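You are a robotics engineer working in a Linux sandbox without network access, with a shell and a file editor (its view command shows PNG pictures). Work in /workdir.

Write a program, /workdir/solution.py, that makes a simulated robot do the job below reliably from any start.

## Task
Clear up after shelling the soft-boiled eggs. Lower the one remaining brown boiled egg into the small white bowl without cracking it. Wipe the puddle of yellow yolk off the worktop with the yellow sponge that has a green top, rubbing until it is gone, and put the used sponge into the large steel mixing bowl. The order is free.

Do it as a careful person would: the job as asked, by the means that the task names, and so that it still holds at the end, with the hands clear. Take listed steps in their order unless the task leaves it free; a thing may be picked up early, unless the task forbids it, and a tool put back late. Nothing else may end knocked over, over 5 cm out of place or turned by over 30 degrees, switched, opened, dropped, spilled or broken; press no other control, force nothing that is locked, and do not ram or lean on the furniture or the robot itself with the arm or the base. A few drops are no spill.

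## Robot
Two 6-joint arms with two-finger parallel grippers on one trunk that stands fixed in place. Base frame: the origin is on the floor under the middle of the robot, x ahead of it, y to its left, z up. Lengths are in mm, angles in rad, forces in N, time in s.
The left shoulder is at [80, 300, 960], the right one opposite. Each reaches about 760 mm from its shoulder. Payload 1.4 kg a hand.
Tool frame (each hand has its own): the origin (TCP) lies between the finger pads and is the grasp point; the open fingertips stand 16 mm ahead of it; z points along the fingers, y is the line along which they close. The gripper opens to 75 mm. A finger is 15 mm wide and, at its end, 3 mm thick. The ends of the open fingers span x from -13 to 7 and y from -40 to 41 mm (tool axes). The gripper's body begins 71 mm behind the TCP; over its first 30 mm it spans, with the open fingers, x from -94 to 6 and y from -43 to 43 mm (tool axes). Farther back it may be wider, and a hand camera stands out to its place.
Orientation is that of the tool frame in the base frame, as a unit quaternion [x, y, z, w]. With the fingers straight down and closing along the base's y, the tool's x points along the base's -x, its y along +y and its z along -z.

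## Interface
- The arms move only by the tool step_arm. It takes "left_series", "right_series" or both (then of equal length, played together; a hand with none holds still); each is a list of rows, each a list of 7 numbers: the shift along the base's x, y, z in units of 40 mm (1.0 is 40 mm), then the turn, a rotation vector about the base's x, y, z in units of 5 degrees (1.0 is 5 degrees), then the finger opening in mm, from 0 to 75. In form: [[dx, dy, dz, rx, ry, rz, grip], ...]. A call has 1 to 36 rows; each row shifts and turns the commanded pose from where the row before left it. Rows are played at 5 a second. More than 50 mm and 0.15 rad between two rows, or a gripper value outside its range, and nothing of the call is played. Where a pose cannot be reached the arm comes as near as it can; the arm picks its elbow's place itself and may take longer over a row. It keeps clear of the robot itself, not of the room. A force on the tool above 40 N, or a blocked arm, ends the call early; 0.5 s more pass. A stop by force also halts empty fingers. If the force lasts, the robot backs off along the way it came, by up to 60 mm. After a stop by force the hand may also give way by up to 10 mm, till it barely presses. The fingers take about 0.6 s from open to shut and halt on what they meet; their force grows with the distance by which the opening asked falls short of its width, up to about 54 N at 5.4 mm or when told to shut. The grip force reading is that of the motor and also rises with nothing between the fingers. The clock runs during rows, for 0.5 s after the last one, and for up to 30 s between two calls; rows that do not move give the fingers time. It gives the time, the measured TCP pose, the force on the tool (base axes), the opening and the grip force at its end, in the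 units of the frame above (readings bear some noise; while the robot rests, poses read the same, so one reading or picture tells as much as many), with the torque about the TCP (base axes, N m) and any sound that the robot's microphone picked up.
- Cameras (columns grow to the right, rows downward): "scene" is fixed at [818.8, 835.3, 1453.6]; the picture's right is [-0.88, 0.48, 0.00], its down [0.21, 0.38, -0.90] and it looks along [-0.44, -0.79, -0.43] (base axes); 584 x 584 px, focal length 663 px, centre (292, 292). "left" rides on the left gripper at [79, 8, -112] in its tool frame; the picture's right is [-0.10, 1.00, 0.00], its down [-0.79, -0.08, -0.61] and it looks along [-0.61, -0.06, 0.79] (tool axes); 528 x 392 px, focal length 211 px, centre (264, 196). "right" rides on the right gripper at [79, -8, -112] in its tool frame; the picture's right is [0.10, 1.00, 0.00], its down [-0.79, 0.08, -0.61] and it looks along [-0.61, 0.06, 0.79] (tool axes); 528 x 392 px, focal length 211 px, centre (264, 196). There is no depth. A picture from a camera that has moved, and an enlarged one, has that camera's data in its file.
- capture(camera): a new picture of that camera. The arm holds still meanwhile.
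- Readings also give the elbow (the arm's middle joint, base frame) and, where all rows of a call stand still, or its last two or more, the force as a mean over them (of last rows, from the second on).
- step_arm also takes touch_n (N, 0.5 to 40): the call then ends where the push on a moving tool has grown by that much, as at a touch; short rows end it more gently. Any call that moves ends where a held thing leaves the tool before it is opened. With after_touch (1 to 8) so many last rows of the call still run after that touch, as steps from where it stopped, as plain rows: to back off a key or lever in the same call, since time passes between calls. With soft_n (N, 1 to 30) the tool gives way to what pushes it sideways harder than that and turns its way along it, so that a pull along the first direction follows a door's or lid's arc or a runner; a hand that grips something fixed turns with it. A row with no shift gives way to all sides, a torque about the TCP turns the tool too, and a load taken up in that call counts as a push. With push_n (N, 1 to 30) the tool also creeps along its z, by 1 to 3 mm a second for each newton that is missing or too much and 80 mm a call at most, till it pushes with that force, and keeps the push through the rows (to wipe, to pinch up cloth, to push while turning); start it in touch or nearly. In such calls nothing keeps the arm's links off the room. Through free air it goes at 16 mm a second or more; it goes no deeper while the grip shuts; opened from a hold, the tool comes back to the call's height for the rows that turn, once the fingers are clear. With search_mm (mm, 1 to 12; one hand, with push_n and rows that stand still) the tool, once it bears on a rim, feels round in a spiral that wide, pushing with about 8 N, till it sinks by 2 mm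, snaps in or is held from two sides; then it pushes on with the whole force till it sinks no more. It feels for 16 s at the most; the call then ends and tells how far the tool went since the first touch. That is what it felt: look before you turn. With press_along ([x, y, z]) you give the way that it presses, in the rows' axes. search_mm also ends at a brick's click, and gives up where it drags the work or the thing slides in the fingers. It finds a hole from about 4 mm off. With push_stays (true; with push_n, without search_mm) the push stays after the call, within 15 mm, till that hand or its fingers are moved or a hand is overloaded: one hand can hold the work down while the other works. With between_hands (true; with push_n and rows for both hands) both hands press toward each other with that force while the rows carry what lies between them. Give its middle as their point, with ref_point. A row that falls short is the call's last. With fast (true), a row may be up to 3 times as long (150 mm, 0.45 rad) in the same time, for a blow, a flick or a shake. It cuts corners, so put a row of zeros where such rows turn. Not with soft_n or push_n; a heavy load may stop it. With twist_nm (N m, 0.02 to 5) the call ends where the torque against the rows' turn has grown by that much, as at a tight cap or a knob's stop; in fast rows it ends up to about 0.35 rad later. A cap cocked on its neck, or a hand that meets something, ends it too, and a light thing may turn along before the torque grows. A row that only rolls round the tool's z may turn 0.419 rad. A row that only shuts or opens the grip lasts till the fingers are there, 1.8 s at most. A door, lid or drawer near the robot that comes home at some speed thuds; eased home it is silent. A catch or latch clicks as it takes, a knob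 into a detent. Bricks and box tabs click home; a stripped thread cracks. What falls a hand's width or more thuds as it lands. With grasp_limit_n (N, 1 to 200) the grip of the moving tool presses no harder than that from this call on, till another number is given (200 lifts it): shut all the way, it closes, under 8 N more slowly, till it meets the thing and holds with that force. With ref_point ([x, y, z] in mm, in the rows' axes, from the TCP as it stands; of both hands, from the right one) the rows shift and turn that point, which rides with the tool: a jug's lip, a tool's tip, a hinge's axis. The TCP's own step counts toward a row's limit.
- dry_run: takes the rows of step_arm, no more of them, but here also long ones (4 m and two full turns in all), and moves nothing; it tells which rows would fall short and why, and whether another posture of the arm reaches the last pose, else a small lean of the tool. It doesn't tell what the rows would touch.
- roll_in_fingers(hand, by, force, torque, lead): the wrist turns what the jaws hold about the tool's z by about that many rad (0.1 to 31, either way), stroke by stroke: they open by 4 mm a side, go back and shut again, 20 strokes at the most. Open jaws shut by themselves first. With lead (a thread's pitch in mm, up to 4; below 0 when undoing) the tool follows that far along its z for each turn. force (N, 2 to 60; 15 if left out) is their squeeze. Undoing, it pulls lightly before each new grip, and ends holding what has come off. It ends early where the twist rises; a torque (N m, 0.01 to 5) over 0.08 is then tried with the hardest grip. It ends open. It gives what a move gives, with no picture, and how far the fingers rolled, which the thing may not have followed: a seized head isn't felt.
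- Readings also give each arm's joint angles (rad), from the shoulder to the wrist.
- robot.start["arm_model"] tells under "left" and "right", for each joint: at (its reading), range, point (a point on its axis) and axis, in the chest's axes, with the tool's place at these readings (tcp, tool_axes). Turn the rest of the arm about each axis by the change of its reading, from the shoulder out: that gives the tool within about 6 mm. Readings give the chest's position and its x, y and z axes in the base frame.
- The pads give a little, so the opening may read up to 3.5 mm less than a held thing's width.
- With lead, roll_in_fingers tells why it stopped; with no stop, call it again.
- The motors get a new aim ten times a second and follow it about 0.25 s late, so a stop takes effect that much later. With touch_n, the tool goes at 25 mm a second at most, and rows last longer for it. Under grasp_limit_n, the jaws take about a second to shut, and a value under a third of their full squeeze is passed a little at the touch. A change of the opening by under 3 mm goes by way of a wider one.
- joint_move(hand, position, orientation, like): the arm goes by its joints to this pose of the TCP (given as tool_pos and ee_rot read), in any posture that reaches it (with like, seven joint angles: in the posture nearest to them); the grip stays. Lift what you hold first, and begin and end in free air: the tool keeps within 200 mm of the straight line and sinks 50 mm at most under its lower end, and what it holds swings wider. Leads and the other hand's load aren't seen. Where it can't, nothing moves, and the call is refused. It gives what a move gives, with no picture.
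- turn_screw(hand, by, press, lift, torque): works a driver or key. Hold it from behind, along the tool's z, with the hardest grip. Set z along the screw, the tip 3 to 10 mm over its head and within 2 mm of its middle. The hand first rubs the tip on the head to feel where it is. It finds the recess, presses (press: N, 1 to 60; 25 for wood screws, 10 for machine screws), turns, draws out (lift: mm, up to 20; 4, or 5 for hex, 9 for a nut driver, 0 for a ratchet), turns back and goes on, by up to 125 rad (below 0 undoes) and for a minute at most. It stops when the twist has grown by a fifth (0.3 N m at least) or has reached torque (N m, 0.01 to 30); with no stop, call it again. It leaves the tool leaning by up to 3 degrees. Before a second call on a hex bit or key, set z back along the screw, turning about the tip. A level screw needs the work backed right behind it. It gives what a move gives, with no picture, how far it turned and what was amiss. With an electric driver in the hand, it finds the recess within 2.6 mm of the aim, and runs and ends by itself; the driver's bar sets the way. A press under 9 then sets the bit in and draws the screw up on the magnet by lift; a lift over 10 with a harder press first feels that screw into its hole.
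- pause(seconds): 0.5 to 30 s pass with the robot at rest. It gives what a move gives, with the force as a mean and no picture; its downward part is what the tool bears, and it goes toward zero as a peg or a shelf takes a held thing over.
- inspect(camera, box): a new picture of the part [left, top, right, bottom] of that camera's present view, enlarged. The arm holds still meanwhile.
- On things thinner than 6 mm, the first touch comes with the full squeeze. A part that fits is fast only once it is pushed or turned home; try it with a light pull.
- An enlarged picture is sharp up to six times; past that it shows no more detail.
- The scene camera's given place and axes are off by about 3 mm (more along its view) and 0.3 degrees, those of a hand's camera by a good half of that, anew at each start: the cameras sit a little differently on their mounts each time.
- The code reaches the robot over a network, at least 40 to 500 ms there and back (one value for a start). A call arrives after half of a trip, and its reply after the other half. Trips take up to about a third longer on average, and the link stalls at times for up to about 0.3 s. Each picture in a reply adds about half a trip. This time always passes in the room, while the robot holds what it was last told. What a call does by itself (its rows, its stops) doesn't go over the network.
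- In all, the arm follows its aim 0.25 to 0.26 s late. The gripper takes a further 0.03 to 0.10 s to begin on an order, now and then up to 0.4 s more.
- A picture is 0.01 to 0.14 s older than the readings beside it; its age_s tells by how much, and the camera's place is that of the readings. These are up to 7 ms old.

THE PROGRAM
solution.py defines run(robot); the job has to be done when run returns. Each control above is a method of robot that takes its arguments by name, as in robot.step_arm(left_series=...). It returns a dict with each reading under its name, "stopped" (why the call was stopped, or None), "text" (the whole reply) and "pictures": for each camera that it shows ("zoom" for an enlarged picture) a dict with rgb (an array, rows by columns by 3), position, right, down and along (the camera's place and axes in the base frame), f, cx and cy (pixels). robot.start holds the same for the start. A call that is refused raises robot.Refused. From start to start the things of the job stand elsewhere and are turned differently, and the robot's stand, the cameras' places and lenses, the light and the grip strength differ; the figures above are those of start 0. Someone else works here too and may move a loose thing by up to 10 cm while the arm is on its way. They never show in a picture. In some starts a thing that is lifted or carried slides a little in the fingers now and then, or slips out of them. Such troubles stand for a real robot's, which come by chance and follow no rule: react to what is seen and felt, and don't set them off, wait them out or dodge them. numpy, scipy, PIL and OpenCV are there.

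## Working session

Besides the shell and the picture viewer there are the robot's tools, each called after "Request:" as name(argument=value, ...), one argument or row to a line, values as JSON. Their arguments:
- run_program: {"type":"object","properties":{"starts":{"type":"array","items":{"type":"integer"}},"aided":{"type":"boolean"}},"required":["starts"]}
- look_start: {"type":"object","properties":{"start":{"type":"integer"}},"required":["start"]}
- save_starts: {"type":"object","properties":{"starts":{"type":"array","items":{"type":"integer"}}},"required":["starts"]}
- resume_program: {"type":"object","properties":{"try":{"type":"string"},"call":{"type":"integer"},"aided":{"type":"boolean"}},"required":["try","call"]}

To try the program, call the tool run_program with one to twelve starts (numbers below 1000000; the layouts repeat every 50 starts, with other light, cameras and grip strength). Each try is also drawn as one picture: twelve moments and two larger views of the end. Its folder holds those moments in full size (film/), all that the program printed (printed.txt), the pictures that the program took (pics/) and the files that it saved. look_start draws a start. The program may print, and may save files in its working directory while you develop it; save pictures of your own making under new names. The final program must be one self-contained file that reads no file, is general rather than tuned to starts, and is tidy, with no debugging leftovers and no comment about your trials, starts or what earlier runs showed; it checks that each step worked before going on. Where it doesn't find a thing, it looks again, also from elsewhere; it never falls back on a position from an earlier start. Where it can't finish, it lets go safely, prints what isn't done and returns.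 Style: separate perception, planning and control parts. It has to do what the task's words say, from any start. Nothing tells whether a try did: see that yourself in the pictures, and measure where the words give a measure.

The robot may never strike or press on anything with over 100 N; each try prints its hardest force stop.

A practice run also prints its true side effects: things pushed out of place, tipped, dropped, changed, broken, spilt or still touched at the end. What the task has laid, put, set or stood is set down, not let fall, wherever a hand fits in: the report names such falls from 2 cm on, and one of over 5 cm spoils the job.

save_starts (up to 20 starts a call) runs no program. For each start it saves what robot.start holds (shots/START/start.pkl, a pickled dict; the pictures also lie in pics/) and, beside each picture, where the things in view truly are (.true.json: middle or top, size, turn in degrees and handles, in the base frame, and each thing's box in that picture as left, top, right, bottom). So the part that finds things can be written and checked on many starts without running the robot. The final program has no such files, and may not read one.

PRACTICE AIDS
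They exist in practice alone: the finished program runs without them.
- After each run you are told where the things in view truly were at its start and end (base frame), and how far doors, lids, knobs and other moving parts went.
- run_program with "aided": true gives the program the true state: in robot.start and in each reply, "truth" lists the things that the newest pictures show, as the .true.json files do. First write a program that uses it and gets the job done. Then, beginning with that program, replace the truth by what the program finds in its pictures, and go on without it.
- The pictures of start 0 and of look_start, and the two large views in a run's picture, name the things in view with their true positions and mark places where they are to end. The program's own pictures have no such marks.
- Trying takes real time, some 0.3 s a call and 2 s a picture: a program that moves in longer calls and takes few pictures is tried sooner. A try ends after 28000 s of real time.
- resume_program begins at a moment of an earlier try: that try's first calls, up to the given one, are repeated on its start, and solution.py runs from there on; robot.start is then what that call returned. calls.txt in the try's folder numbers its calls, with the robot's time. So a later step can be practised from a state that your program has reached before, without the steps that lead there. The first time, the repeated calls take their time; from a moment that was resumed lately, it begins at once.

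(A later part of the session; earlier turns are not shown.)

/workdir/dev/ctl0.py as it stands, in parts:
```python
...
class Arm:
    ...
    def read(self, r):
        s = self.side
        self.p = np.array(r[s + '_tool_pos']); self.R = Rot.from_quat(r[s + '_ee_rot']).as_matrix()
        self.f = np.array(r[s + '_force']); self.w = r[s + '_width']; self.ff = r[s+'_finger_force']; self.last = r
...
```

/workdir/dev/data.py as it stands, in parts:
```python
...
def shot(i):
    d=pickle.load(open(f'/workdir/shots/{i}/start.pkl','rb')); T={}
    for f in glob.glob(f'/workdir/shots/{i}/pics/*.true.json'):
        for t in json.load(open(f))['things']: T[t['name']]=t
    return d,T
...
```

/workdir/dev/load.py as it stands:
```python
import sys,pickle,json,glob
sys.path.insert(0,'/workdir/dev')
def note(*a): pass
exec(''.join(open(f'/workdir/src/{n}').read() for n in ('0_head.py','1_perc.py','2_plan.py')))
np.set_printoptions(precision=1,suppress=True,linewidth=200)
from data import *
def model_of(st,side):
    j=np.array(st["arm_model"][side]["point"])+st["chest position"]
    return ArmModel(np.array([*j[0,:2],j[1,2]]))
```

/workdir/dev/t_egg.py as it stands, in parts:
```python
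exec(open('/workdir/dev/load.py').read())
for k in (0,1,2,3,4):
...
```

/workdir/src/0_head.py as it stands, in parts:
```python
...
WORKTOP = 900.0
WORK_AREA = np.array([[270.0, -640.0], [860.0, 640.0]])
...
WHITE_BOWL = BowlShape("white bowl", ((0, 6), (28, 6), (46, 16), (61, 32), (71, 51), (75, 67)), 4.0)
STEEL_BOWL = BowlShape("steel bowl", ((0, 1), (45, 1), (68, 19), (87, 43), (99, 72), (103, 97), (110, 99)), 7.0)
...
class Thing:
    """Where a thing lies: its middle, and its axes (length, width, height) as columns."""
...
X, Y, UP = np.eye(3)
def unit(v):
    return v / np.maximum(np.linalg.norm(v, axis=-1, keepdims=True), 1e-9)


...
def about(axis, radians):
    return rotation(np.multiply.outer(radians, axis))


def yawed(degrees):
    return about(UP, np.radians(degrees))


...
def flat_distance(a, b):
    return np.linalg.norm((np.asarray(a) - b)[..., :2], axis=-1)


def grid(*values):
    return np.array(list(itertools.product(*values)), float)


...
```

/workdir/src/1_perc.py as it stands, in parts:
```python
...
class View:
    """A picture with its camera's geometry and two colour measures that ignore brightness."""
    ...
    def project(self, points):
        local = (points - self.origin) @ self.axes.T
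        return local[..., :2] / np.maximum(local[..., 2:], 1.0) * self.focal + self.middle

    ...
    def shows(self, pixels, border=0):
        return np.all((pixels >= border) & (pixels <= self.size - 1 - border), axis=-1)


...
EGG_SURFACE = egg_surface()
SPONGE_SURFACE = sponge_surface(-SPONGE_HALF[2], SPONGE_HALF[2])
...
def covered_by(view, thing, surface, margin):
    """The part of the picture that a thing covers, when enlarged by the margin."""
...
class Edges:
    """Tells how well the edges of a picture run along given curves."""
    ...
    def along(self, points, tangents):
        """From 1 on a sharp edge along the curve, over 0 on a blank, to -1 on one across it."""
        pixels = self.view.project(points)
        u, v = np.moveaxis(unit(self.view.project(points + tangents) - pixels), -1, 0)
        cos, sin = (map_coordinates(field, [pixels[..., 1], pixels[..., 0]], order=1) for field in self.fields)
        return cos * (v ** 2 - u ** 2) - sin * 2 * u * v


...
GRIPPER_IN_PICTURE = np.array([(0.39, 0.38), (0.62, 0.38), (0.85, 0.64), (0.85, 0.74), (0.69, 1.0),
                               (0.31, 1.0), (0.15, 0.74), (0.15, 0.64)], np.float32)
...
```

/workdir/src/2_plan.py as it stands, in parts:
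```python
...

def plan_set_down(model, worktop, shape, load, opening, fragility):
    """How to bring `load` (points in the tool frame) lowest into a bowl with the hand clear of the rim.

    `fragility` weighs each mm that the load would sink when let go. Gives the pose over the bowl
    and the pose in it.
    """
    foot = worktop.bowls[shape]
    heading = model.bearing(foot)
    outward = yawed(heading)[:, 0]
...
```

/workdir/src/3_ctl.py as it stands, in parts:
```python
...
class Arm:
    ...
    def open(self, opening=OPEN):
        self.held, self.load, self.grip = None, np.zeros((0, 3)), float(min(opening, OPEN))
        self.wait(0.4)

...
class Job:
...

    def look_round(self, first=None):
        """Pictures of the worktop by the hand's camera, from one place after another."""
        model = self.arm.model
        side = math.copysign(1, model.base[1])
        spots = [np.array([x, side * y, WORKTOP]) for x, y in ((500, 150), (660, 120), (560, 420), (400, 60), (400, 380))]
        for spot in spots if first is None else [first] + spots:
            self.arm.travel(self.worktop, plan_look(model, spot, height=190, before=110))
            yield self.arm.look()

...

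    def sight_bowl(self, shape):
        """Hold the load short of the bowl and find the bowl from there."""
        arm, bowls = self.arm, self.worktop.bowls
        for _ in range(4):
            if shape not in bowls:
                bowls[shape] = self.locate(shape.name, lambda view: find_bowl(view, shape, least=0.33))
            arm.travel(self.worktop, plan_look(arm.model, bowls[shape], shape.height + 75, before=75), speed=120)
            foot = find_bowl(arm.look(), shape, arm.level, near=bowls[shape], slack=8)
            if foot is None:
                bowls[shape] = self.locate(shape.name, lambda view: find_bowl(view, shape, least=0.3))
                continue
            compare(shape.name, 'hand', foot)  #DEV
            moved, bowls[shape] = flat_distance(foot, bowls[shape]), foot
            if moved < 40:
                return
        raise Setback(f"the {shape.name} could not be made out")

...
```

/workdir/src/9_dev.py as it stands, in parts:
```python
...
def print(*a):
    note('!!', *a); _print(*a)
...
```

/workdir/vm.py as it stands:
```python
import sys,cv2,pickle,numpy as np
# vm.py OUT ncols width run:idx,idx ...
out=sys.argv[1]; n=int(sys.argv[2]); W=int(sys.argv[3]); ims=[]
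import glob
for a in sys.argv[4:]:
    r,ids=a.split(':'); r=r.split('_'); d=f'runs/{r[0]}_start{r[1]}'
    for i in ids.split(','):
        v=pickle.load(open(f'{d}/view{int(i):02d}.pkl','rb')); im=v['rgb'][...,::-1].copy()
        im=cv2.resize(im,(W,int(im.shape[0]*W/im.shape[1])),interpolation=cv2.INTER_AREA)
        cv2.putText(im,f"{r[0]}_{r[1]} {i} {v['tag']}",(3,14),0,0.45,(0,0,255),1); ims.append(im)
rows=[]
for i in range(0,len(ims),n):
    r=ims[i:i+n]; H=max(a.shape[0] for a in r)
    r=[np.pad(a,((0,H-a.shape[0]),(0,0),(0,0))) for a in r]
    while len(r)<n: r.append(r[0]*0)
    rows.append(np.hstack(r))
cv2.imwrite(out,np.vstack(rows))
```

View /workdir/m.png

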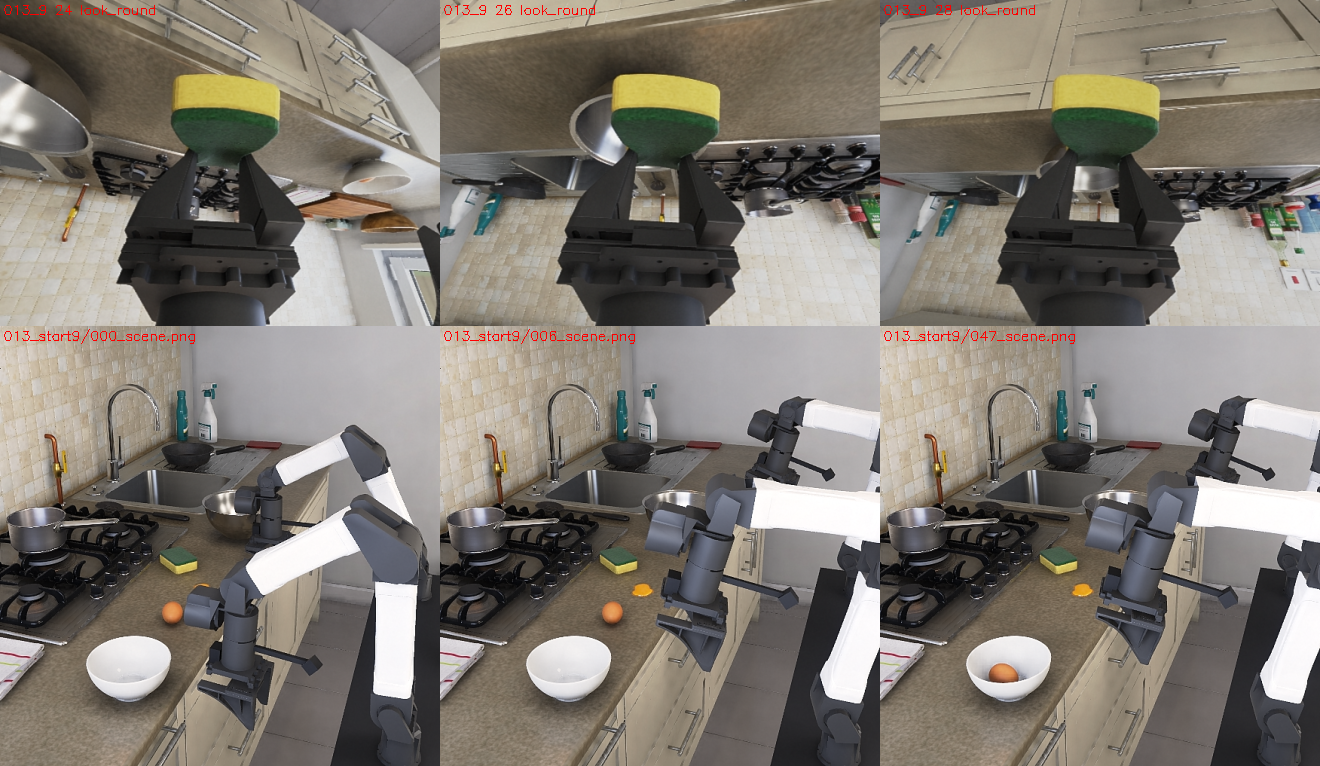

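```bash
cd /workdir && cat dev/data.py; python3 - <<'E'
exec(open('dev/load.py').read())
for i in range(40):
    st=pickle.load(open(f'shots/{i}/start.pkl','rb'))
    T={}
    for f in glob.glob(f'shots/{i}/pics/*.true.json'):
        j=json.load(open(f)); j=j['things'] if isinstance(j,dict) and 'things' in j else j
        for t in j: T[t['name']]=t
    g=lambda n: np.array(T[n]['centre'][:2]).astype(int) if n in T else None
    print(i,np.array(st['pictures']['scene']['position']).astype(int),'W',g('cereal bowl'),'S',g('steel mixing bowl'),'egg',g('boiled egg'),'sp',g('sponge'),'chest',int(st['chest position'][2]))
E
ls runs | wc -l; ls runs/*/view*.pkl | wc -l
```

```text
import pickle, json, glob, numpy as np, cv2, math
def shot(i):
    d=pickle.load(open(f'/workdir/shots/{i}/start.pkl','rb')); T={}
    for f in glob.glob(f'/workdir/shots/{i}/pics/*.true.json'):
        for t in json.load(open(f))['things']: T[t['name']]=t
    return d,T
def loadpic(f):
    c=json.load(open(f[:-4]+'.json')); c={k:(np.array(v) if isinstance(v,list) else v) for k,v in c.items()}
    c['rgb']=cv2.imread(f)[:,:,::-1].copy(); return c
def spyaw(t):
    c = np.array(t['corners']); a, b = c[0]-c[1], c[2]-c[1]
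    d = a if np.linalg.norm(a[:2]) > np.linalg.norm(b[:2]) else b
    return math.degrees(math.atan2(d[1], d[0]))
0 [ 818  835 1453] W [526 393] S [ 452 -288] egg [460 237] sp [472 -70] chest 960
1 [ 504 1225 1580] W [609 382] S [ 560 -372] egg [560 187] sp [ 608 -102] chest 960
2 [ 559  961 1406] W [685 425] S [ 668 -393] egg [660 187] sp [764 -26] chest 959
3 [ 959  745 1328] W [497 347] S [ 520 -311] egg [460 137] sp [ 414 -122] chest 960
4 [ 770 -941 1282] W [495 392] S [ 482 -379] egg [460 187] sp [543 -72] chest 960
5 [ 886 -822 1415] W [553 389] S [ 545 -343] egg [510 137] sp [ 611 -117] chest 960
6 [ 966  772 1283] W [686 297] S [ 636 -348] egg [610 137] sp [726 -78] chest 960
7 [ 929  917 1362] W [570 439] S [ 588 -400] egg [560 187] sp [ 520 -152] chest 960
8 [1116 1073 1508] W [588 308] S [ 640 -361] egg [610 137] sp [ 639 -127] chest 959
9 [  79 1135 1578] W [533 336] S [ 575 -443] egg [560  87] sp [ 659 -180] chest 959
10 [ 346  952 1281] W [530 389] S [ 601 -369] egg [560 187] sp [635 -62] chest 959
11 [  548 -1065  1412] W [540 269] S [ 598 -468] egg [560  87] sp [ 659 -182] chest 959
12 [ 797  806 1348] W [527 278] S [ 562 -421] egg [560  87] sp [ 545 -203] chest 959
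13 [ 621  964 1405] W [469 421] S [ 486 -224] egg [460 237] sp [581  11] chest 959
14 [ 672 1000 1366] W [519 472] S [ 555 -267] egg [560 287] sp [611 -38] chest 960
15 [ 731  787 1459] W [477 296] S [ 518 -365] egg [460 137] sp [ 389 -155] chest 960
16 [ 811  899 1467] W [660 403] S [ 614 -401] egg [610 137] sp [ 582 -127] chest 960
17 [1117  777 1377] W [596 424] S [ 602 -381] egg [560 187] sp [588 -93] chest 959
18 [ 835  835 1467] W [469 478] S [ 448 -257] egg [460 237] sp [397 -61] chest 960
19 [ 832  923 1360] W [665 408] S [ 605 -409] egg [610 137] sp [ 618 -135] chest 960
20 [ 299  895 1300] W [529 324] S [ 561 -391] egg [560  87] sp [ 620 -183] chest 960
21 [ 561 -923 1508] W [491 384] S [ 409 -369] egg [410 187] sp [522 -55] chest 959
22 [1126  642 1392] W [535 349] S [ 598 -382] egg [560 187] sp [517 -87] chest 960
23 [ 715 -868 1401] W [539 388] S [ 533 -318] egg [510 187] sp [592 -71] chest 960
24 [ 662 -897 1474] W [551 319] S [ 556 -344] egg [560 187] sp [684 -62] chest 960
25 [ 613 1267 1580] W [514 398] S [ 476 -247] egg [460 237] sp [499 -54] chest 960
26 [1116 1022 1358] W [540 270] S [ 583 -396] egg [560  87] sp [ 599 -182] chest 959
27 [ 660  844 1323] W [382 296] S [ 485 -379] egg [410 137] sp [ 363 -145] chest 960
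28 [ 448  932 1474] W [512 402] S [ 518 -327] egg [460 187] sp [498 -76] chest 960
29 [ 766 -887 1370] W [484 393] S [ 489 -382] egg [460 187] sp [512 -80] chest 960
30 [ 1116 -1157  1319] W [606 353] S [ 548 -372] egg [560 187] sp [551 -84] chest 960
31 [ 801 -995 1475] W [564 289] S [ 562 -465] egg [560  87] sp [ 639 -176] chest 960
32 [ 699  834 1306] W [542 320] S [ 477 -399] egg [460  87] sp [ 492 -182] chest 960
33 [ 806  883 1416] W [621 355] S [ 662 -338] egg [610 137] sp [ 540 -127] chest 959
34 [ 807  945 1373] W [613 434] S [ 579 -401] egg [560 187] sp [533 -64] chest 960
35 [  512 -1023  1390] W [583 255] S [ 617 -428] egg [560  87] sp [ 669 -132] chest 960
36 [ 624  914 1371] W [547 371] S [ 508 -342] egg [510 137] sp [ 611 -115] chest 959
37 [  582 -1296  1474] W [506 347] S [ 502 -398] egg [460 187] sp [ 509 -104] chest 960
38 [ 484  909 1464] W [609 368] S [ 566 -313] egg [560 187] sp [530 -75] chest 960
39 [ 487  962 1484] W [605 444] S [ 580 -381] egg [560 187] sp [688 -67] chest 960
21
460
```

```bash
cd /workdir && cat > dev/bowltest.py <<'E'
exec(open('/workdir/dev/load.py').read())
from scipy.ndimage import minimum_filter1d, uniform_filter1d
import time
NM={WHITE_BOWL:'cereal bowl',STEEL_BOWL:'steel mixing bowl'}
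def cases():
    for i in range(40):
        st,T=shot(i); v=View(st['pictures']['scene']); v.hidden=np.zeros(v.value.shape,bool)
        for s in NM: yield f'scene{i}',v,s,np.array(T[NM[s]]['centre'])
    for d in sorted(glob.glob('runs/01[0-9]_*')):
        cnt={}
        for f in sorted(glob.glob(d+'/view*.pkl')):
            p=pickle.load(open(f,'rb'))
            if p['tag'] not in('sight_bowl','set_down','lies_in','look_round'): continue
            k=(p['tag'],p['side']); cnt[k]=cnt.get(k,0)+1
            if cnt[k]>(6 if 'start9' in d else 3): continue
            s=WHITE_BOWL if p['side']=='left' else STEEL_BOWL
            if NM[s] not in p['truth']: continue
            v=View(p); m=np.zeros(v.value.shape,np.uint8)
            cv2.fillConvexPoly(m,(GRIPPER_IN_PICTURE*v.size).astype(np.int32),1); v.hidden=m>0
            if p['held']:
                P,A=p['pose']; th=Thing(P+A@p['held'][0],A@p['held'][1])
                v.hidden|=covered_by(v,th,EGG_SURFACE if p['side']=='left' else SPONGE_SURFACE,3)
            yield f[5:-4].replace('_start','_').replace('/view',':')+' '+p['tag'],v,s,np.array(p['truth'][NM[s]]['centre'])
E
cat > dev/bt1.py <<'E'
exec(open('/workdir/dev/bowltest.py').read())
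def parts(edges,shape,feet,count):
    v=edges.view
    ring = about(UP, np.linspace(0, 2 * math.pi, count, endpoint=False))
    top = feet[:, None] + UP * shape.height
    P=top+ring[:,:,0]*shape.radius; px=v.project(P)
    vis=map_coordinates((~v.hidden).astype(np.float32),[px[...,1],px[...,0]],order=0)
    outer, inner = (edges.along(top + ring[:, :, 0] * radius, ring[:, :, 1])*vis for radius in (shape.radius, shape.radius - shape.lip))
    return outer,inner,vis
def flank(edges,shape,feet):
    radii, heights = np.array(shape.wall[1:]).T
    z = np.linspace(0.25, 0.85, 7) * shape.height
    r = np.interp(z, heights, radii)
    slope = np.gradient(r, z)
    to_camera = edges.view.origin - feet
    cosine = (r - slope * (z - to_camera[:, 2:])) / np.linalg.norm(to_camera[:, :2], axis=1, keepdims=True)
    flanks = 0.0
    for side in (-1, 1):
        angle = np.arctan2(to_camera[:, 1:2], to_camera[:, :1]) + side * np.arccos(np.clip(cosine, -1, 1))
        points = feet[:, None] + np.stack([r * np.cos(angle), r * np.sin(angle), z + 0 * angle], axis=-1)
        flanks += (edges.along(points, unit(np.gradient(points, axis=1))) * (cosine < 1)).mean(axis=1)
    return flanks/2
def score(edges,shape,feet,count):
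    o,i,w=parts(edges,shape,feet,count)
    return (0.5*o+0.25*i).mean(1)/np.maximum(w.mean(1),0.6)+0.25*flank(edges,shape,feet)
def feats(edges,shape,foot):
    v=edges.view
    o,i,w=parts(edges,shape,foot[None],90); n=max(w.mean(),0.6)
    er=lambda a,k: minimum_filter1d(a,k,axis=1,mode='wrap').clip(0).mean()/n
    # mouth interior
    rr,aa=grid(np.linspace(0.1,0.82,8),np.arange(0,360,9)).T
    px=v.project(foot+UP*shape.height+yawed(aa)[:,:,0]*(rr**.5*(shape.radius-shape.lip))[:,None]*0.95)
    ok=map_coordinates((~v.hidden).astype(np.float32),[px[...,1],px[...,0]],order=0)>0
    g=lambda im: map_coordinates(im,[px[ok,1],px[ok,0]],order=1) if ok.any() else np.zeros(1)
    grey=cv2.GaussianBlur(np.log(v.rgb.astype(np.float32).mean(2)+25),(0,0),0.8)
    fine=np.abs(grey-cv2.GaussianBlur(grey,(0,0),2.0))
    return [score(edges,shape,foot[None],90)[0],o.mean()/n,i.mean()/n,flank(edges,shape,foot[None])[0],w.mean(),er(o,5),er(i,5),er(o,9),er(i,9),er(np.maximum(o,i),7),er(np.minimum(o,i),3),
      np.median(g(v.value)),np.percentile(g(v.value),10),np.median(g(v.redness+v.yellowness)),np.percentile(g(np.abs(v.redness+v.yellowness)),75),np.mean(g(fine))]
R=[]
for n,(name,v,s,c) in enumerate(cases()):
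    if n%2!=int(sys.argv[1]): continue
    low,high=WORK_AREA
    feet = grid(np.arange(low[0], high[0], 6), np.arange(low[1], high[1], 6), [WORKTOP])
    feet = feet[v.shows(v.project(feet + UP * s.height), -60)]
    if not len(feet): continue
    rough = score(Edges(v, 2.2), s, feet, 36); edges=Edges(v,0.7); slack=0 if name[0]=='s' else 8
    for k in range(7):
        if k==0:
            m=flat_distance(feet,c)<18
            if not m.any(): continue
            foot=feet[np.where(m,rough,-9).argmax()]; rough[flat_distance(feet,c)<30]=-1; rank=(rough>score(Edges(v,2.2),s,foot[None],36)[0]).sum()
        else: foot = feet[rough.argmax()]
        rough[flat_distance(feet, foot) < 20] = -1
        for step in (3.0, 1.5, 0.6):
            steps = np.arange(-4, 5) * step
            tries = foot + grid(steps, steps, steps if slack else [0]); tries = tries[np.abs(tries[:, 2] - WORKTOP) <= slack]
            foot = tries[score(edges, s, tries, 90).argmax()]
        R.append((name,s.name,k,foot-c,foot,rank if k==0 else 0,feats(edges,s,foot)))
pickle.dump(R,open(f'dev/bt{sys.argv[1]}.pkl','wb'))
E
export OMP_NUM_THREADS=1; time (python3 dev/bt1.py 0 & python3 dev/bt1.py 1; wait)
```

```text
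real	1m22.102s
user	2m34.508s
sys	0m6.610s
```

```bash
cd /workdir && cat > dev/bt2.py <<'E'
import pickle,numpy as np
np.set_printoptions(precision=2,suppress=True,linewidth=200)
R=sum((pickle.load(open(f'dev/bt{i}.pkl','rb')) for i in (0,1)),[])
N='score outer inner flank vis eo5 ei5 eo9 ei9 emax7 emin3 val val10 sat sat75 fine'.split()
for b in ('white bowl','steel bowl'):
  for sc in (True,False):
    S=[r for r in R if r[1]==b and (r[0][0]=='s')==sc]
    T=np.array([r[6] for r in S if r[2]==0 and np.hypot(*r[3][:2])<22 and r[6][4]>.3]); F=np.array([r[6] for r in S if np.hypot(*r[3][:2])>60])
    print(b,'scene' if sc else 'hand',len(T),len(F))
    for j,n in enumerate(N):
        print(f'  {n:6}',np.percentile(T[:,j],[0,5,20,50,100]),np.percentile(F[:,j],[5,50,95,100]), round((T[:,j]>F[:,j].max()).mean(),2))
E
python3 dev/bt2.py
```

```text
white bowl scene 38 238
  score  [0.37 0.45 0.48 0.54 0.63] [0.19 0.28 0.38 0.47] 0.87
  outer  [0.46 0.47 0.53 0.6  0.71] [0.21 0.35 0.48 0.51] 0.84
  inner  [0.14 0.19 0.23 0.32 0.6 ] [0.18 0.3  0.46 0.52] 0.21
  flank  [0.28 0.33 0.44 0.61 0.82] [-0.04  0.12  0.43  0.58] 0.5
  vis    [1. 1. 1. 1. 1.] [0.48 0.76 1.   1.  ] 0.0
  eo5    [0.37 0.39 0.45 0.54 0.66] [0.09 0.21 0.32 0.36] 1.0
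  ei5    [0.1  0.15 0.18 0.28 0.53] [0.08 0.18 0.32 0.37] 0.34
  eo9    [0.31 0.33 0.39 0.5  0.62] [0.03 0.12 0.23 0.28] 1.0
  ei9    [0.08 0.12 0.15 0.25 0.47] [0.02 0.1  0.22 0.26] 0.45
  emax7  [0.41 0.44 0.49 0.6  0.71] [0.1  0.21 0.35 0.39] 1.0
  emin3  [0.07 0.11 0.16 0.21 0.5 ] [0.1  0.19 0.32 0.4 ] 0.18
  val    [0.49 0.62 0.78 0.93 1.  ] [0.16 0.33 0.92 1.  ] 0.13
  val10  [0.45 0.54 0.69 0.8  1.  ] [0.07 0.16 0.76 0.88] 0.24
  sat    [-0.09 -0.07 -0.03 -0.02  0.14] [-0.09  0.    0.2   0.3 ] 0.0
  sat75  [0.   0.01 0.03 0.04 0.15] [0.04 0.15 0.27 0.44] 0.0
  fine   [0.   0.   0.   0.   0.02] [0.01 0.08 0.12 0.18] 0.0
white bowl hand 29 197
  score  [0.1  0.31 0.39 0.47 0.54] [0.29 0.35 0.41 0.46] 0.55
  outer  [0.14 0.27 0.39 0.58 0.71] [0.32 0.43 0.52 0.55] 0.59
  inner  [0.09 0.25 0.36 0.39 0.55] [0.3  0.41 0.52 0.56] 0.0
  flank  [0.   0.06 0.19 0.3  0.79] [-0.04  0.15  0.32  0.45] 0.17
  vis    [0.38 0.41 0.46 0.64 1.  ] [0.56 0.66 0.92 1.  ] 0.0
  eo5    [0.04 0.16 0.25 0.46 0.59] [0.15 0.23 0.34 0.35] 0.59
  ei5    [0.04 0.17 0.26 0.3  0.48] [0.13 0.21 0.32 0.35] 0.34
  eo9    [0.   0.09 0.17 0.38 0.53] [0.05 0.14 0.23 0.26] 0.59
  ei9    [0.01 0.12 0.19 0.24 0.44] [0.03 0.13 0.21 0.24] 0.48
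  emax7  [0.05 0.24 0.33 0.52 0.65] [0.13 0.23 0.32 0.35] 0.72
  emin3  [0.03 0.1  0.23 0.26 0.43] [0.17 0.25 0.35 0.37] 0.17
  val    [0.38 0.58 0.64 0.68 0.82] [0.1  0.15 0.68 0.74] 0.21
  val10  [0.14 0.4  0.46 0.53 0.73] [0.03 0.05 0.61 0.67] 0.03
  sat    [-0.06 -0.05 -0.04 -0.02  0.09] [-0.05  0.04  0.56  0.61] 0.0
  sat75  [0.04 0.06 0.07 0.1  0.16] [0.08 0.14 0.57 0.67] 0.0
  fine   [0.   0.   0.   0.01 0.05] [0.02 0.11 0.17 0.19] 0.0
steel bowl scene 38 199
  score  [0.26 0.42 0.43 0.49 0.57] [0.16 0.21 0.34 0.39] 0.97
  outer  [0.26 0.35 0.38 0.46 0.69] [0.16 0.26 0.43 0.48] 0.42
  inner  [0.28 0.35 0.42 0.45 0.73] [0.13 0.25 0.41 0.54] 0.08
  flank  [0.25 0.32 0.37 0.51 0.71] [-0.03  0.1   0.28  0.34] 0.89
  vis    [1. 1. 1. 1. 1.] [0.44 0.72 1.   1.  ] 0.0
  eo5    [0.15 0.19 0.22 0.29 0.53] [0.05 0.12 0.26 0.32] 0.42
  ei5    [0.16 0.21 0.24 0.28 0.61] [0.04 0.12 0.27 0.34] 0.11
  eo9    [0.09 0.11 0.15 0.2  0.45] [0.   0.05 0.16 0.22] 0.45
  ei9    [0.08 0.1  0.15 0.19 0.54] [0.   0.05 0.17 0.26] 0.08
  emax7  [0.18 0.27 0.31 0.38 0.66] [0.05 0.14 0.29 0.36] 0.61
  emin3  [0.15 0.18 0.22 0.26 0.38] [0.05 0.12 0.25 0.32] 0.08
  val    [0.3  0.3  0.35 0.49 0.68] [0.15 0.33 0.92 1.  ] 0.0
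  val10  [0.16 0.16 0.19 0.34 0.5 ] [0.05 0.13 0.45 0.72] 0.0
  sat    [-0.04 -0.03 -0.01  0.03  0.14] [-0.1  -0.01  0.1   0.28] 0.0
  sat75  [0.06 0.06 0.07 0.1  0.2 ] [0.05 0.13 0.22 0.3 ] 0.0
  fine   [0.01 0.01 0.01 0.03 0.07] [0.02 0.07 0.14 0.17] 0.0
steel bowl hand 30 333
  score  [0.32 0.33 0.37 0.4  0.51] [0.26 0.33 0.41 0.45] 0.27
  outer  [0.37 0.44 0.46 0.59 0.7 ] [0.31 0.42 0.52 0.6 ] 0.4
  inner  [0.06 0.23 0.29 0.43 0.64] [0.27 0.38 0.51 0.55] 0.23
  flank  [0.   0.   0.05 0.11 0.25] [-0.02  0.08  0.23  0.34] 0.0
  vis    [0.33 0.37 0.49 0.55 0.76] [0.42 0.61 0.83 1.  ] 0.0
  eo5    [0.24 0.28 0.32 0.42 0.56] [0.11 0.2  0.33 0.39] 0.53
  ei5    [0.01 0.11 0.14 0.26 0.49] [0.09 0.17 0.29 0.37] 0.23
  eo9    [0.14 0.17 0.22 0.29 0.44] [0.04 0.09 0.22 0.27] 0.53
  ei9    [0.   0.03 0.09 0.16 0.39] [0.02 0.08 0.18 0.27] 0.2
  emax7  [0.27 0.3  0.34 0.41 0.55] [0.12 0.22 0.32 0.37] 0.63
  emin3  [0.04 0.15 0.18 0.27 0.44] [0.12 0.19 0.32 0.42] 0.07
  val    [0.28 0.28 0.32 0.37 0.47] [0.16 0.23 0.74 0.85] 0.0
  val10  [0.19 0.19 0.21 0.24 0.37] [0.05 0.07 0.56 0.68] 0.0
  sat    [-0.09 -0.08 -0.02  0.04  0.15] [-0.12  0.03  0.37  0.46] 0.0
  sat75  [0.06 0.07 0.09 0.1  0.18] [0.07 0.11 0.41 0.5 ] 0.0
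  fine   [0.01 0.01 0.01 0.01 0.02] [0.04 0.12 0.19 0.21] 0.0
```

```bash
cd /workdir && cat > dev/bt3.py <<'E'
exec(open('dev/bt2.py').read().split('for b in')[0])
import sys
for ex in sys.argv[1:]:
  print('##',ex)
  f=lambda r: eval(ex,dict(zip(N,r[6])))
  for b in ('white bowl','steel bowl'):
    for sc in (True,False):
      S=[r for r in R if r[1]==b and (r[0][0]=='s')==sc]
      T=sorted([r for r in S if r[2]==0 and np.hypot(*r[3][:2])<22 and r[6][4]>.3],key=f); F=sorted([r for r in S if np.hypot(*r[3][:2])>40],key=f)[::-1]
      print(b[0],'scene' if sc else 'hand ','T',[(r[0][:11],round(f(r),2)) for r in T[:4]],'med',round(f(T[len(T)//2]),2),'\n         F',[(r[0][:11],round(f(r),2),tuple(map(int,r[3][:2]))) for r in F[:3]])
E
python3 dev/bt3.py 'score-2.5*fine' '0.4*score+0.6*emax7-2*fine' '0.45*emax7+0.2*outer+0.15*inner+0.2*flank-2*fine' | sed 's/np.float64//g'
```

```text
## score-2.5*fine
w scene T [('scene10', (0.37)), ('scene3', (0.42)), ('scene12', (0.44)), ('scene32', (0.45))] med 0.52 
         F [('scene11', (0.34), (55, -735)), ('scene23', (0.32), (-4, -703)), ('scene24', (0.32), (6, -672))]
w hand  T [('013_6:17 se', (-0.03)), ('013_9:07 si', (0.29)), ('013_2:06 li', (0.29)), ('010_0:05 si', (0.36))] med 0.45 
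         F [('013_8:07 se', (0.3), (205, 252)), ('013_6:10 si', (0.3), (55, -10)), ('010_3:07 li', (0.3), (149, 214))]
s scene T [('scene9', (0.09)), ('scene39', (0.26)), ('scene10', (0.27)), ('scene28', (0.31))] med 0.42 
         F [('scene29', (0.18), (53, 1010)), ('scene29', (0.18), (54, 1009)), ('scene5', (0.17), (156, 436))]
s hand  T [('010_0:21 si', (0.29)), ('013_9:24 lo', (0.3)), ('012_3:00 lo', (0.31)), ('010_3:08 lo', (0.32))] med 0.38 
         F [('013_9:29 si', (0.32), (118, 766)), ('013_9:29 si', (0.32), (119, 769)), ('013_9:29 si', (0.32), (109, 756))]
## 0.4*score+0.6*emax7-2*fine
w scene T [('scene10', (0.39)), ('scene4', (0.42)), ('scene5', (0.46)), ('scene3', (0.46))] med 0.55 
         F [('scene11', (0.36), (55, -735)), ('scene35', (0.33), (32, -686)), ('scene23', (0.33), (-4, -703))]
w hand  T [('013_6:17 se', (-0.03)), ('013_9:07 si', (0.25)), ('013_2:06 li', (0.29)), ('013_2:05 se', (0.3))] med 0.49 
         F [('013_6:08 si', (0.25), (37, 236)), ('013_6:10 si', (0.24), (55, -10)), ('013_6:10 si', (0.24), (44, 279))]
s scene T [('scene9', (0.08)), ('scene39', (0.22)), ('scene10', (0.24)), ('scene20', (0.25))] med 0.35 
         F [('scene29', (0.18), (53, 1010)), ('scene29', (0.17), (54, 1009)), ('scene29', (0.16), (69, 1004))]
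s hand  T [('010_0:21 si', (0.26)), ('013_9:24 lo', (0.29)), ('012_3:00 lo', (0.31)), ('010_3:08 lo', (0.31))] med 0.38 
         F [('013_9:29 si', (0.3), (109, 756)), ('013_9:30 si', (0.3), (113, 741)), ('013_9:30 si', (0.29), (133, 753))]
## 0.45*emax7+0.2*outer+0.15*inner+0.2*flank-2*fine
w scene T [('scene10', (0.37)), ('scene3', (0.43)), ('scene4', (0.46)), ('scene12', (0.46))] med 0.55 
         F [('scene11', (0.33), (55, -735)), ('scene35', (0.31), (32, -686)), ('scene23', (0.31), (-4, -703))]
w hand  T [('013_6:17 se', (-0.03)), ('013_2:06 li', (0.27)), ('013_9:07 si', (0.27)), ('010_0:05 si', (0.34))] med 0.45 
         F [('013_6:10 si', (0.26), (55, -10)), ('013_8:07 se', (0.25), (205, 252)), ('013_6:08 si', (0.25), (37, 236))]
s scene T [('scene9', (0.09)), ('scene39', (0.23)), ('scene10', (0.27)), ('scene20', (0.28))] med 0.37 
         F [('scene29', (0.16), (53, 1010)), ('scene29', (0.16), (54, 1009)), ('scene29', (0.16), (69, 1004))]
s hand  T [('010_0:21 si', (0.26)), ('013_9:24 lo', (0.27)), ('012_3:00 lo', (0.29)), ('013_5:20 se', (0.29))] med 0.35 
         F [('013_9:29 si', (0.28), (109, 756)), ('013_9:30 si', (0.27), (113, 741)), ('013_9:29 si', (0.27), (118, 766))]
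```

```bash
cd /workdir && python3 vm.py m.png 4 350 013_6:17 013_9:7 013_2:3,4,5,6 010_0:5,21,22,23 013_5:19,20
```

```text
(no output)
```

View /workdir/m.png

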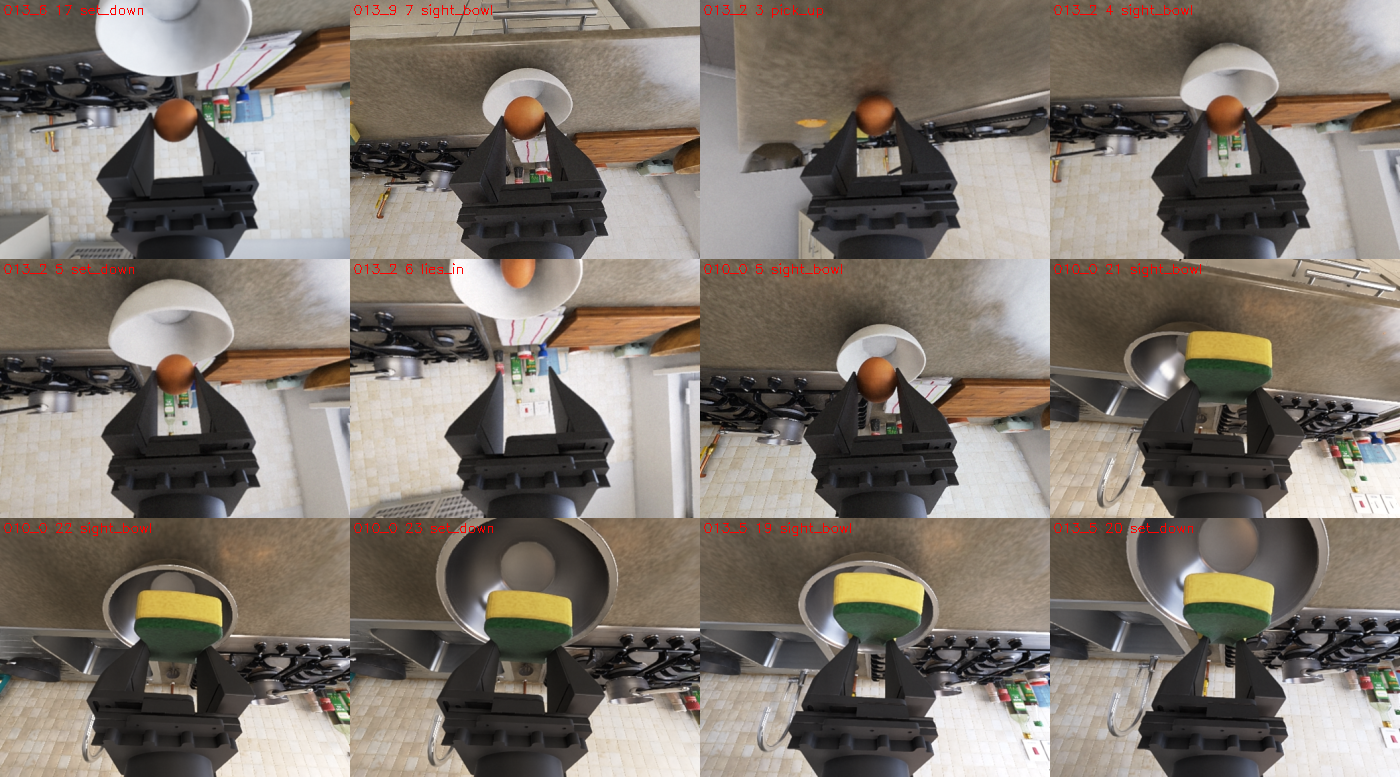

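```bash
cd /workdir && sed -n '276p;281p;285p;289p;255,266p' runs/013_start9/log.txt | cut -c1-170; grep '^[0-9]* l ' runs/013_start9/log.txt | tail -1; sed -n '196,203p' runs/013_start9/calls.txt | cut -c1-400; echo; grep -n -B12 -A2 'egg held' runs/013_start2/log.txt | cut -c1-170
```

```text
227 r reach<set_down 8 [ 512.1   38.2 1115.9] h46 t59 lag [ 174  -12 -167] F8 w33.6 7.6 | [ 515   42 1089] y48 1120.0 tool [20  1 18] 
230 r reach<set_down 12 [ 514.8   42.3 1098.5] h46 t59 lag [ 174  -13 -166] F4 w33.6 7.1 | [ 519   44 1072] y48 1103.0 tool [20 -2 17] 
233 r shift<settle 13 [ 546.4  -23.1 1086.7] h46 t58 lag [ 175  -13 -166] F6 w33.6 6.8 | [ 549  -18 1061] y48 1092.0 tool [19  2 18] 
234 r shift<settle 3 [ 548.5  -23.  1077.6] h46 t59 lag [ 175  -13 -168] F6 w33.6 6.4 | [ 551  -18 1051] y48 1083.0 tool [20  2 18] 
235 r shift<settle 3 [ 550.5  -22.1 1073.4] h46 t59 lag [ 175  -13 -173] F4 w33.6 7.0 | [ 553  -17 1047] y48 1079.0 tool [20  2 18] 
243 r reach<set_down 36 [ 515.3   38.4 1099.6] h46 t60 lag [ 175   -9 -174] F12 w33.6 6.9 | [ 520   40 1074] y49 1106.0 tool [20 -2 17] 
244 r shift<touch_down 1 [ 514.8   39.4 1099.6] h47 t60 lag [ 175  -10 -176] F2 w33.6 6.8 | [ 520   41 1074] y49 1106.0 tool [20 -2 17] 
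down at [-243.4  -47.6  135.8]
246 r shift<set_down 5 [ 464.8   46.4 1138.9] h47 t59 lag [ 173  -14 -162] F5 w33.6 7.6 | [ 469   48 1112] y49 1144.0 tool [21 -2 17] 
247 r wait<open<set_down 2 [ 470.7   39.  1139. ] h45 t58 lag [ 167   -6 -163] F4 w73.4 0.1 | [488  33 916] y32 932.0 tool [186 -13 124] {'heard': 'thud'}
250 r set_down<attempt 16 [ 475.1   38.1 1207.6] h46 t61 lag [ 177  -12 -179] F10 w73.6 0.0 | [488  33 916] y32 932.0 tool [251 -10 148] 
251 r travel<lies_in 2 [ 473.8   37.1 1208.6] h46 t60 lag [ 164  -19 -166] F7 w73.6 0.0 | [488  33 916] y32 932.0 tool [250 -10 152] {'right hand out of reach, approached
257 r travel<sight_sponge 7 [ 446.4   -1.  1033.5] h38 t27 lag [-2 -2 -6] F6 w73.6 0.2 | [488  33 916] y32 932.0 tool [  5   1 129] 
258 r travel<hover 2 [ 452.2    6.8 1019.6] h36 t28 lag [14 18 -5] F4 w73.6 0.1 | [488  33 916] y32 932.0 tool [  9   0 112] {'right hand out of reach, approached as far 
259 r reach<hover 5 [ 452.1    6.9 1019.7] h36 t28 lag [ 42  43 -53] F1 w73.6 0.1 | [488  33 916] y32 932.0 tool [  9   0 112] {'right hand out of reach, approached as fa
260 r reach<hover 1 [ 452.1    6.9 1019.8] h36 t28 lag [ 44  43 -64] F1 w73.6 0.0 | [488  33 916] y32 932.0 tool [  9   0 113] {'right hand out of reach, approached as fa
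93 l travel<watch_yolk 11 [ 370.    74.5 1117.4] h-36 t40 lag [ 3 -3  1] F10 w51.8 0.0 | [545 338 928] y-5  tool [129 317 137] 
196 273.2 s capture
197 273.4 s capture
198 273.7 s capture
199 274.0 s capture
200 274.2 s capture
201 274.5 s capture
202 275.7 s step_arm
203 277.7 s step_arm

24-  see egg stage 1 [651.9 191.5 929.8] 111 err [-8.1  4.5  9.8] 1
25-egg grasp -32.00 44.00 3.51
26-20 l reach<pick_up 6 [647.2 194.7 935.4] h-43 t44 lag [ 1 -2 -6] F4 w75.0 0.0 | [660 187 920] y-70  tool [ 0  3 21] 
27-  view 2 pick_up offsets [-1.1  1.8 -0.9  0.5]
28-egg misfit 0.52
29-  see egg between [652.  191.4 928.6] 117 err [-8.   4.4  8.6] 7
30-egg in tool [0.6 0.8 8.9]
31-22 l shift<close 1 [647.7 194.7 939.2] h-43 t45 lag [ 0 -1 -4] F9 w75.0 0.0 | [660 187 920] y-70  tool [ 3  3 24] 
32-26 l wait<close<pick_up 2 [647.9 194.9 939.4] h-42 t45 lag [ 0 -1 -4] F4 w41.2 8.8 | [661 184 920] y-54  tool [ 1  1 26] 
33-27 l wait<close<pick_up 2 [647.9 194.9 939.4] h-42 t45 lag [ 0 -1 -4] F4 w41.2 8.7 | [661 184 920] y-54  tool [ 1  1 26] 
34-  view 3 pick_up offsets [-1.1  1.8 -0.9  0.5]
35-egg misfit 0.48
36:egg held [-2.9 -1.2 19.3]
37-29 l pick_up<attempt 5 [630.2 206.8 957.7] h-42 t42 lag [ 2  1 17] F5 w39.7 8.6 | [644 192 936] y-59  tool [ 0 -1 30] 
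38-32 l travel<sight_bowl 11 [ 608.   406.1 1033.8] h11 t42 lag [ 3  6 11] F15 w39.7 9.0 | [ 626  408 1014] y26  tool [ 0 -2 27] 
```

```bash
cd /workdir && grep -n -A22 '^nudge 98' runs/013_start2/log.txt | cut -c1-170; grep '^yolk' runs/013_start{2,6,8}/log.txt; for s in 2 6 8; do grep -E 'view .*(watch_yolk|inspect_worktop)' runs/013_start$s/log.txt | awk '{printf "%s ",$2}'; echo; done
```

```text
73:nudge 98.78 (70, -80) 15.00 [-117.5  -40.     0. ] 0.00
74-69 r wait<open<nudge 2 [ 684.   -62.3 1008.6] h21 t58 lag [ 2 -1  5] F4 w0.0 41.6 | [764 -26 916] y-89 932.0 tool [ 31   5 124] 
75-73 r travel<nudge 16 [ 758.9  -32.8 1011.1] h99 t71 lag [ 0  0 -8] F11 w0.0 41.7 | [764 -26 916] y-89 932.0 tool [12 86 39] 
76-75 r reach<nudge 5 [765.3 -30.2 969. ] h99 t70 lag [  0   0 -13] F4 w0.0 41.4 | [764 -26 916] y-89 932.0 tool [ 4 49 19] 
77-77 r nudge<pick_up 6 [769.  -28.8 948.3] h98 t73 lag [ -4  -1 -29] F4 w0.0 41.5 | [769 -25 916] y-88 933.0 tool [ 2 30 12] 
78-82 r nudge<pick_up 20 [649.4 -71.  946.6] h97 t75 lag [-11  -2 -28] F6 w0.0 42.1 | [653 -69 916] y-89 934.0 tool [ 5 28 12] 
79-83 r shift<nudge 1 [651.7 -70.6 946.6] h97 t74 lag [ -6  -1 -28] F7 w0.0 41.7 | [654 -68 916] y-89 932.0 tool [ 3 28 12] 
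80-85 r shift<nudge 5 [647.9 -72.7 974.4] h100 t69 lag [-2  1 10] F3 w0.0 41.8 | [649 -70 916] y-90 932.0 tool [ 8 53 23] 
81-86 r wait<open<nudge 2 [650.6 -71.8 985.7] h100 t70 lag [-5  0 -2] F2 w74.7 0.0 | [648 -70 916] y89 932.0 tool [ 8 66 22] 
82-91 r travel<sight_sponge 16 [ 684.9  -55.3 1014.3] h22 t58 lag [ 0 -1 -5] F9 w74.7 0.0 | [647 -69 916] y89 932.0 tool [105   2  18] 
83-  view 9 sight_sponge offsets [-0.2  1.  -0.9  2.4]
84-sponge misfit inf
85-!! Trying again: the sponge is no longer in view
86-92 r wait<open<recover 2 [ 685.2  -55.5 1015.9] h22 t58 lag [ 0 -1 -7] F8 w74.7 0.0 | [647 -69 916] y89 932.0 tool [106   2  18] 
87-94 r recover<carry_out 2 [ 678.9  -58.4 1018.8] h22 t57 lag [-2  0 12] F8 w74.7 0.1 | [647 -69 916] y89 932.0 tool [105   3  28] 
88-white bowl 0.52 0.22
89-steel bowl 0.20 0.18
90-sponge misfit 0.33
91-  see sponge locate [647.9 -74.6 915.3] 89 err [ 0.9 -5.6 -0.7] 0
92-98 r travel<sight_sponge 3 [ 600.7  -93.1 1021.6] h22 t44 lag [-4 -1  6] F14 w74.7 0.0 | [647 -69 916] y89 932.0 tool [ 35   6 112] 
93-  view 10 sight_sponge offsets [ 0.1  1.2 -0.9  2.7]
94-sponge misfit 0.21
95-  see sponge sight [659.6 -63.3 916.2] 89 err [12.6  5.7  0.2] 0
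runs/013_start2/log.txt:yolk [653.5  31.9 900. ] [657.9  38.3 900. ]
runs/013_start6/log.txt:yolk [601.3 -20.9 900. ] [609.7 -10.  900. ]
runs/013_start8/log.txt:yolk [605.3 -19.2 900. ] [602.9 -20.6 900. ]
16 17 18 19 20 21 22 23 24 
80 81 82 83 84 85 
15 16 17 18 19 20 21 22 23 
```

```bash
cd /workdir && python3 - <<'E'
import glob,re,numpy as np
for d in sorted(glob.glob('runs/*/log.txt')):
    L=[l for l in open(d) if re.match(r'\d+ [lr] ',l)]
    P=lambda l:np.array(re.findall(r'\[([^\]]*)\]',l)[0].split(),float); G=lambda l:np.array(re.findall(r'\[([^\]]*)\]',l)[1].split(),float)
    for i,l in enumerate(L):
        if 'close' in l.split()[2] and 'close' not in L[i-1].split()[2]:
            j=i
            while 'close' in L[j+1].split()[2]: j+=1
            print(d[5:16],l.split()[1],l.split()[2][:11],'lag',G(L[i-1]),'first',np.round(P(l)-P(L[i-1]),1),'total',np.round(P(L[j])-P(L[i-1]),1),re.search(r' w([\d.]+)',L[j]).group(1))
E
```

```text
006_start1/ l wait<close< lag [ 0.  1. -9.] first [-0.7  0.2 -3.9] total [-0.6  0.2 -3.9] 56.6
006_start1/ r wait<close< lag [ 2.  0. -4.] first [2.7 0.7 2. ] total [2.9 0.8 2.2] 39.5
010_start0/ l shift<close lag [-2. -1. -5.] first [-1.7  0.5 -0.1] total [-0.1  0.6  1. ] 42.9
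010_start0/ r shift<close lag [ 2.  0. -4.] first [-0.6  0.6  0.8] total [-0.6  0.2  2.2] 49.1
010_start1/ l shift<close lag [ 0. -2. -4.] first [-0.6  1.5  1.3] total [-0.1  0.2  0.8] 44.4
010_start1/ r shift<close lag [ 3.  1. -2.] first [0.  0.  0.6] total [3.  1.2 3.3] 46.4
010_start3/ l shift<close lag [ 0.  0. -7.] first [-2.   0.6 -0.4] total [-0.3  0.1  1.1] 43.6
010_start3/ r shift<close lag [ 0. -1. -5.] first [-0.9 -0.7 -0.2] total [-1.3  0.   0.1] 48.0
010_start4/ l shift<close lag [-1. -1. -6.] first [-1.6  0.8  0.1] total [-1.2  0.3  0.8] 42.9
010_start4/ r shift<close lag [ 0.  0. -6.] first [-1.5 -0.6 -0.5] total [-1.1  0.   0.9] 49.9
012_start0/ r shift<close lag [ 0. -1. -6.] first [-2.  -0.1 -0.4] total [0.4 1.  2.2] 44.7
012_start3/ r shift<close lag [-2. -1. -6.] first [-1.6 -0.7  0.1] total [0.1 0.5 2.8] 41.2
012_start4/ r shift<close lag [ 1. -1. -7.] first [-1.2  0.2  1. ] total [0.9 1.2 2.1] 39.7
013_start2/ l shift<close lag [ 1. -2. -6.] first [0.5 0.  3.8] total [0.7 0.2 4. ] 41.2
013_start2/ r shift<close lag [-1.  2. -6.] first [ 1.  -0.1  5.4] total [ 2.6  0.5 10. ] 35.6
013_start5/ l shift<close lag [ 0. -1. -6.] first [-1.5  0.3  1.1] total [-1.   0.6  1.6] 43.7
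013_start5/ r shift<close lag [ 1. -1. -6.] first [-0.2  0.1  2.6] total [2.  0.6 8.7] 32.4
013_start6/ l shift<close lag [ 0. -1. -4.] first [ 1.6 -0.1  5.1] total [2.  0.1 3.6] 46.8
013_start6/ l shift<close lag [5. 0. 6.] first [ 2.5 -0.3  0.4] total [ 1.6 -0.3  8.9] 45.1
013_start6/ l shift<close lag [5. 2. 8.] first [ 1.4 -0.6  0.7] total [ 0.7 -0.8  9.5] 44.5
013_start6/ l shift<close lag [ 3.  1. 13.] first [ 2.  -0.1  1.4] total [ 0.8 -0.1  7.8] 43.4
013_start6/ l shift<close lag [3. 0. 9.] first [ 0.7 -0.9  2.9] total [0.8 0.3 6.8] 42.6
013_start6/ l shift<close lag [ 6. -1.  6.] first [1.1 0.  6.2] total [-0.6 -0.3  7.8] 42.3
013_start6/ l shift<close lag [ 3. -1.  9.] first [ 0.5 -1.2  2.1] total [ 0.3 -0.4  8.2] 40.3
013_start6/ l shift<close lag [10. -1. 12.] first [ 1.1  0.1 -3.6] total [0.8 0.2 0.9] 39.8
013_start6/ r shift<close lag [ 2.  2. -4.] first [ 0.1 -0.5  0.5] total [ 1.8 -0.6  5. ] 41.7
013_start7/ l shift<close lag [ 0. -2. -8.] first [-0.8  0.6  2. ] total [-1.7  0.2  1.3] 43.8
013_start7/ r shift<close lag [ 0.  1. -6.] first [-1.  -0.5 -0.4] total [ 1.5 -0.1  3.4] 38.2
013_start8/ l shift<close lag [ 0. -2. -5.] first [0.  1.4 5.7] total [0.1 1.2 5.2] 46.5
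013_start8/ r shift<close lag [ 3. -1. -3.] first [0.3 0.  0.7] total [2.1 0.9 4.7] 37.0
013_start9/ l shift<close lag [-2.  0. -7.] first [-0.7 -0.1  1.6] total [0.5 0.3 1.8] 43.5
013_start9/ r shift<close lag [ 3.  1. -2.] first [0.2 0.4 0.8] total [2.  0.3 1.5] 40.0
013_start9/ r shift<close lag [ -10.  182. -127.] first [   6.4 -127.8   95.3] total [   6.2 -127.8   96.8] 37.0
```

```bash
cd /workdir && python3 vm.py m.png 5 280 013_2:18,19,20,21,23 013_6:82,83,84,85,80 013_8:17,18,19,21,22
```

```text
(no output)
```

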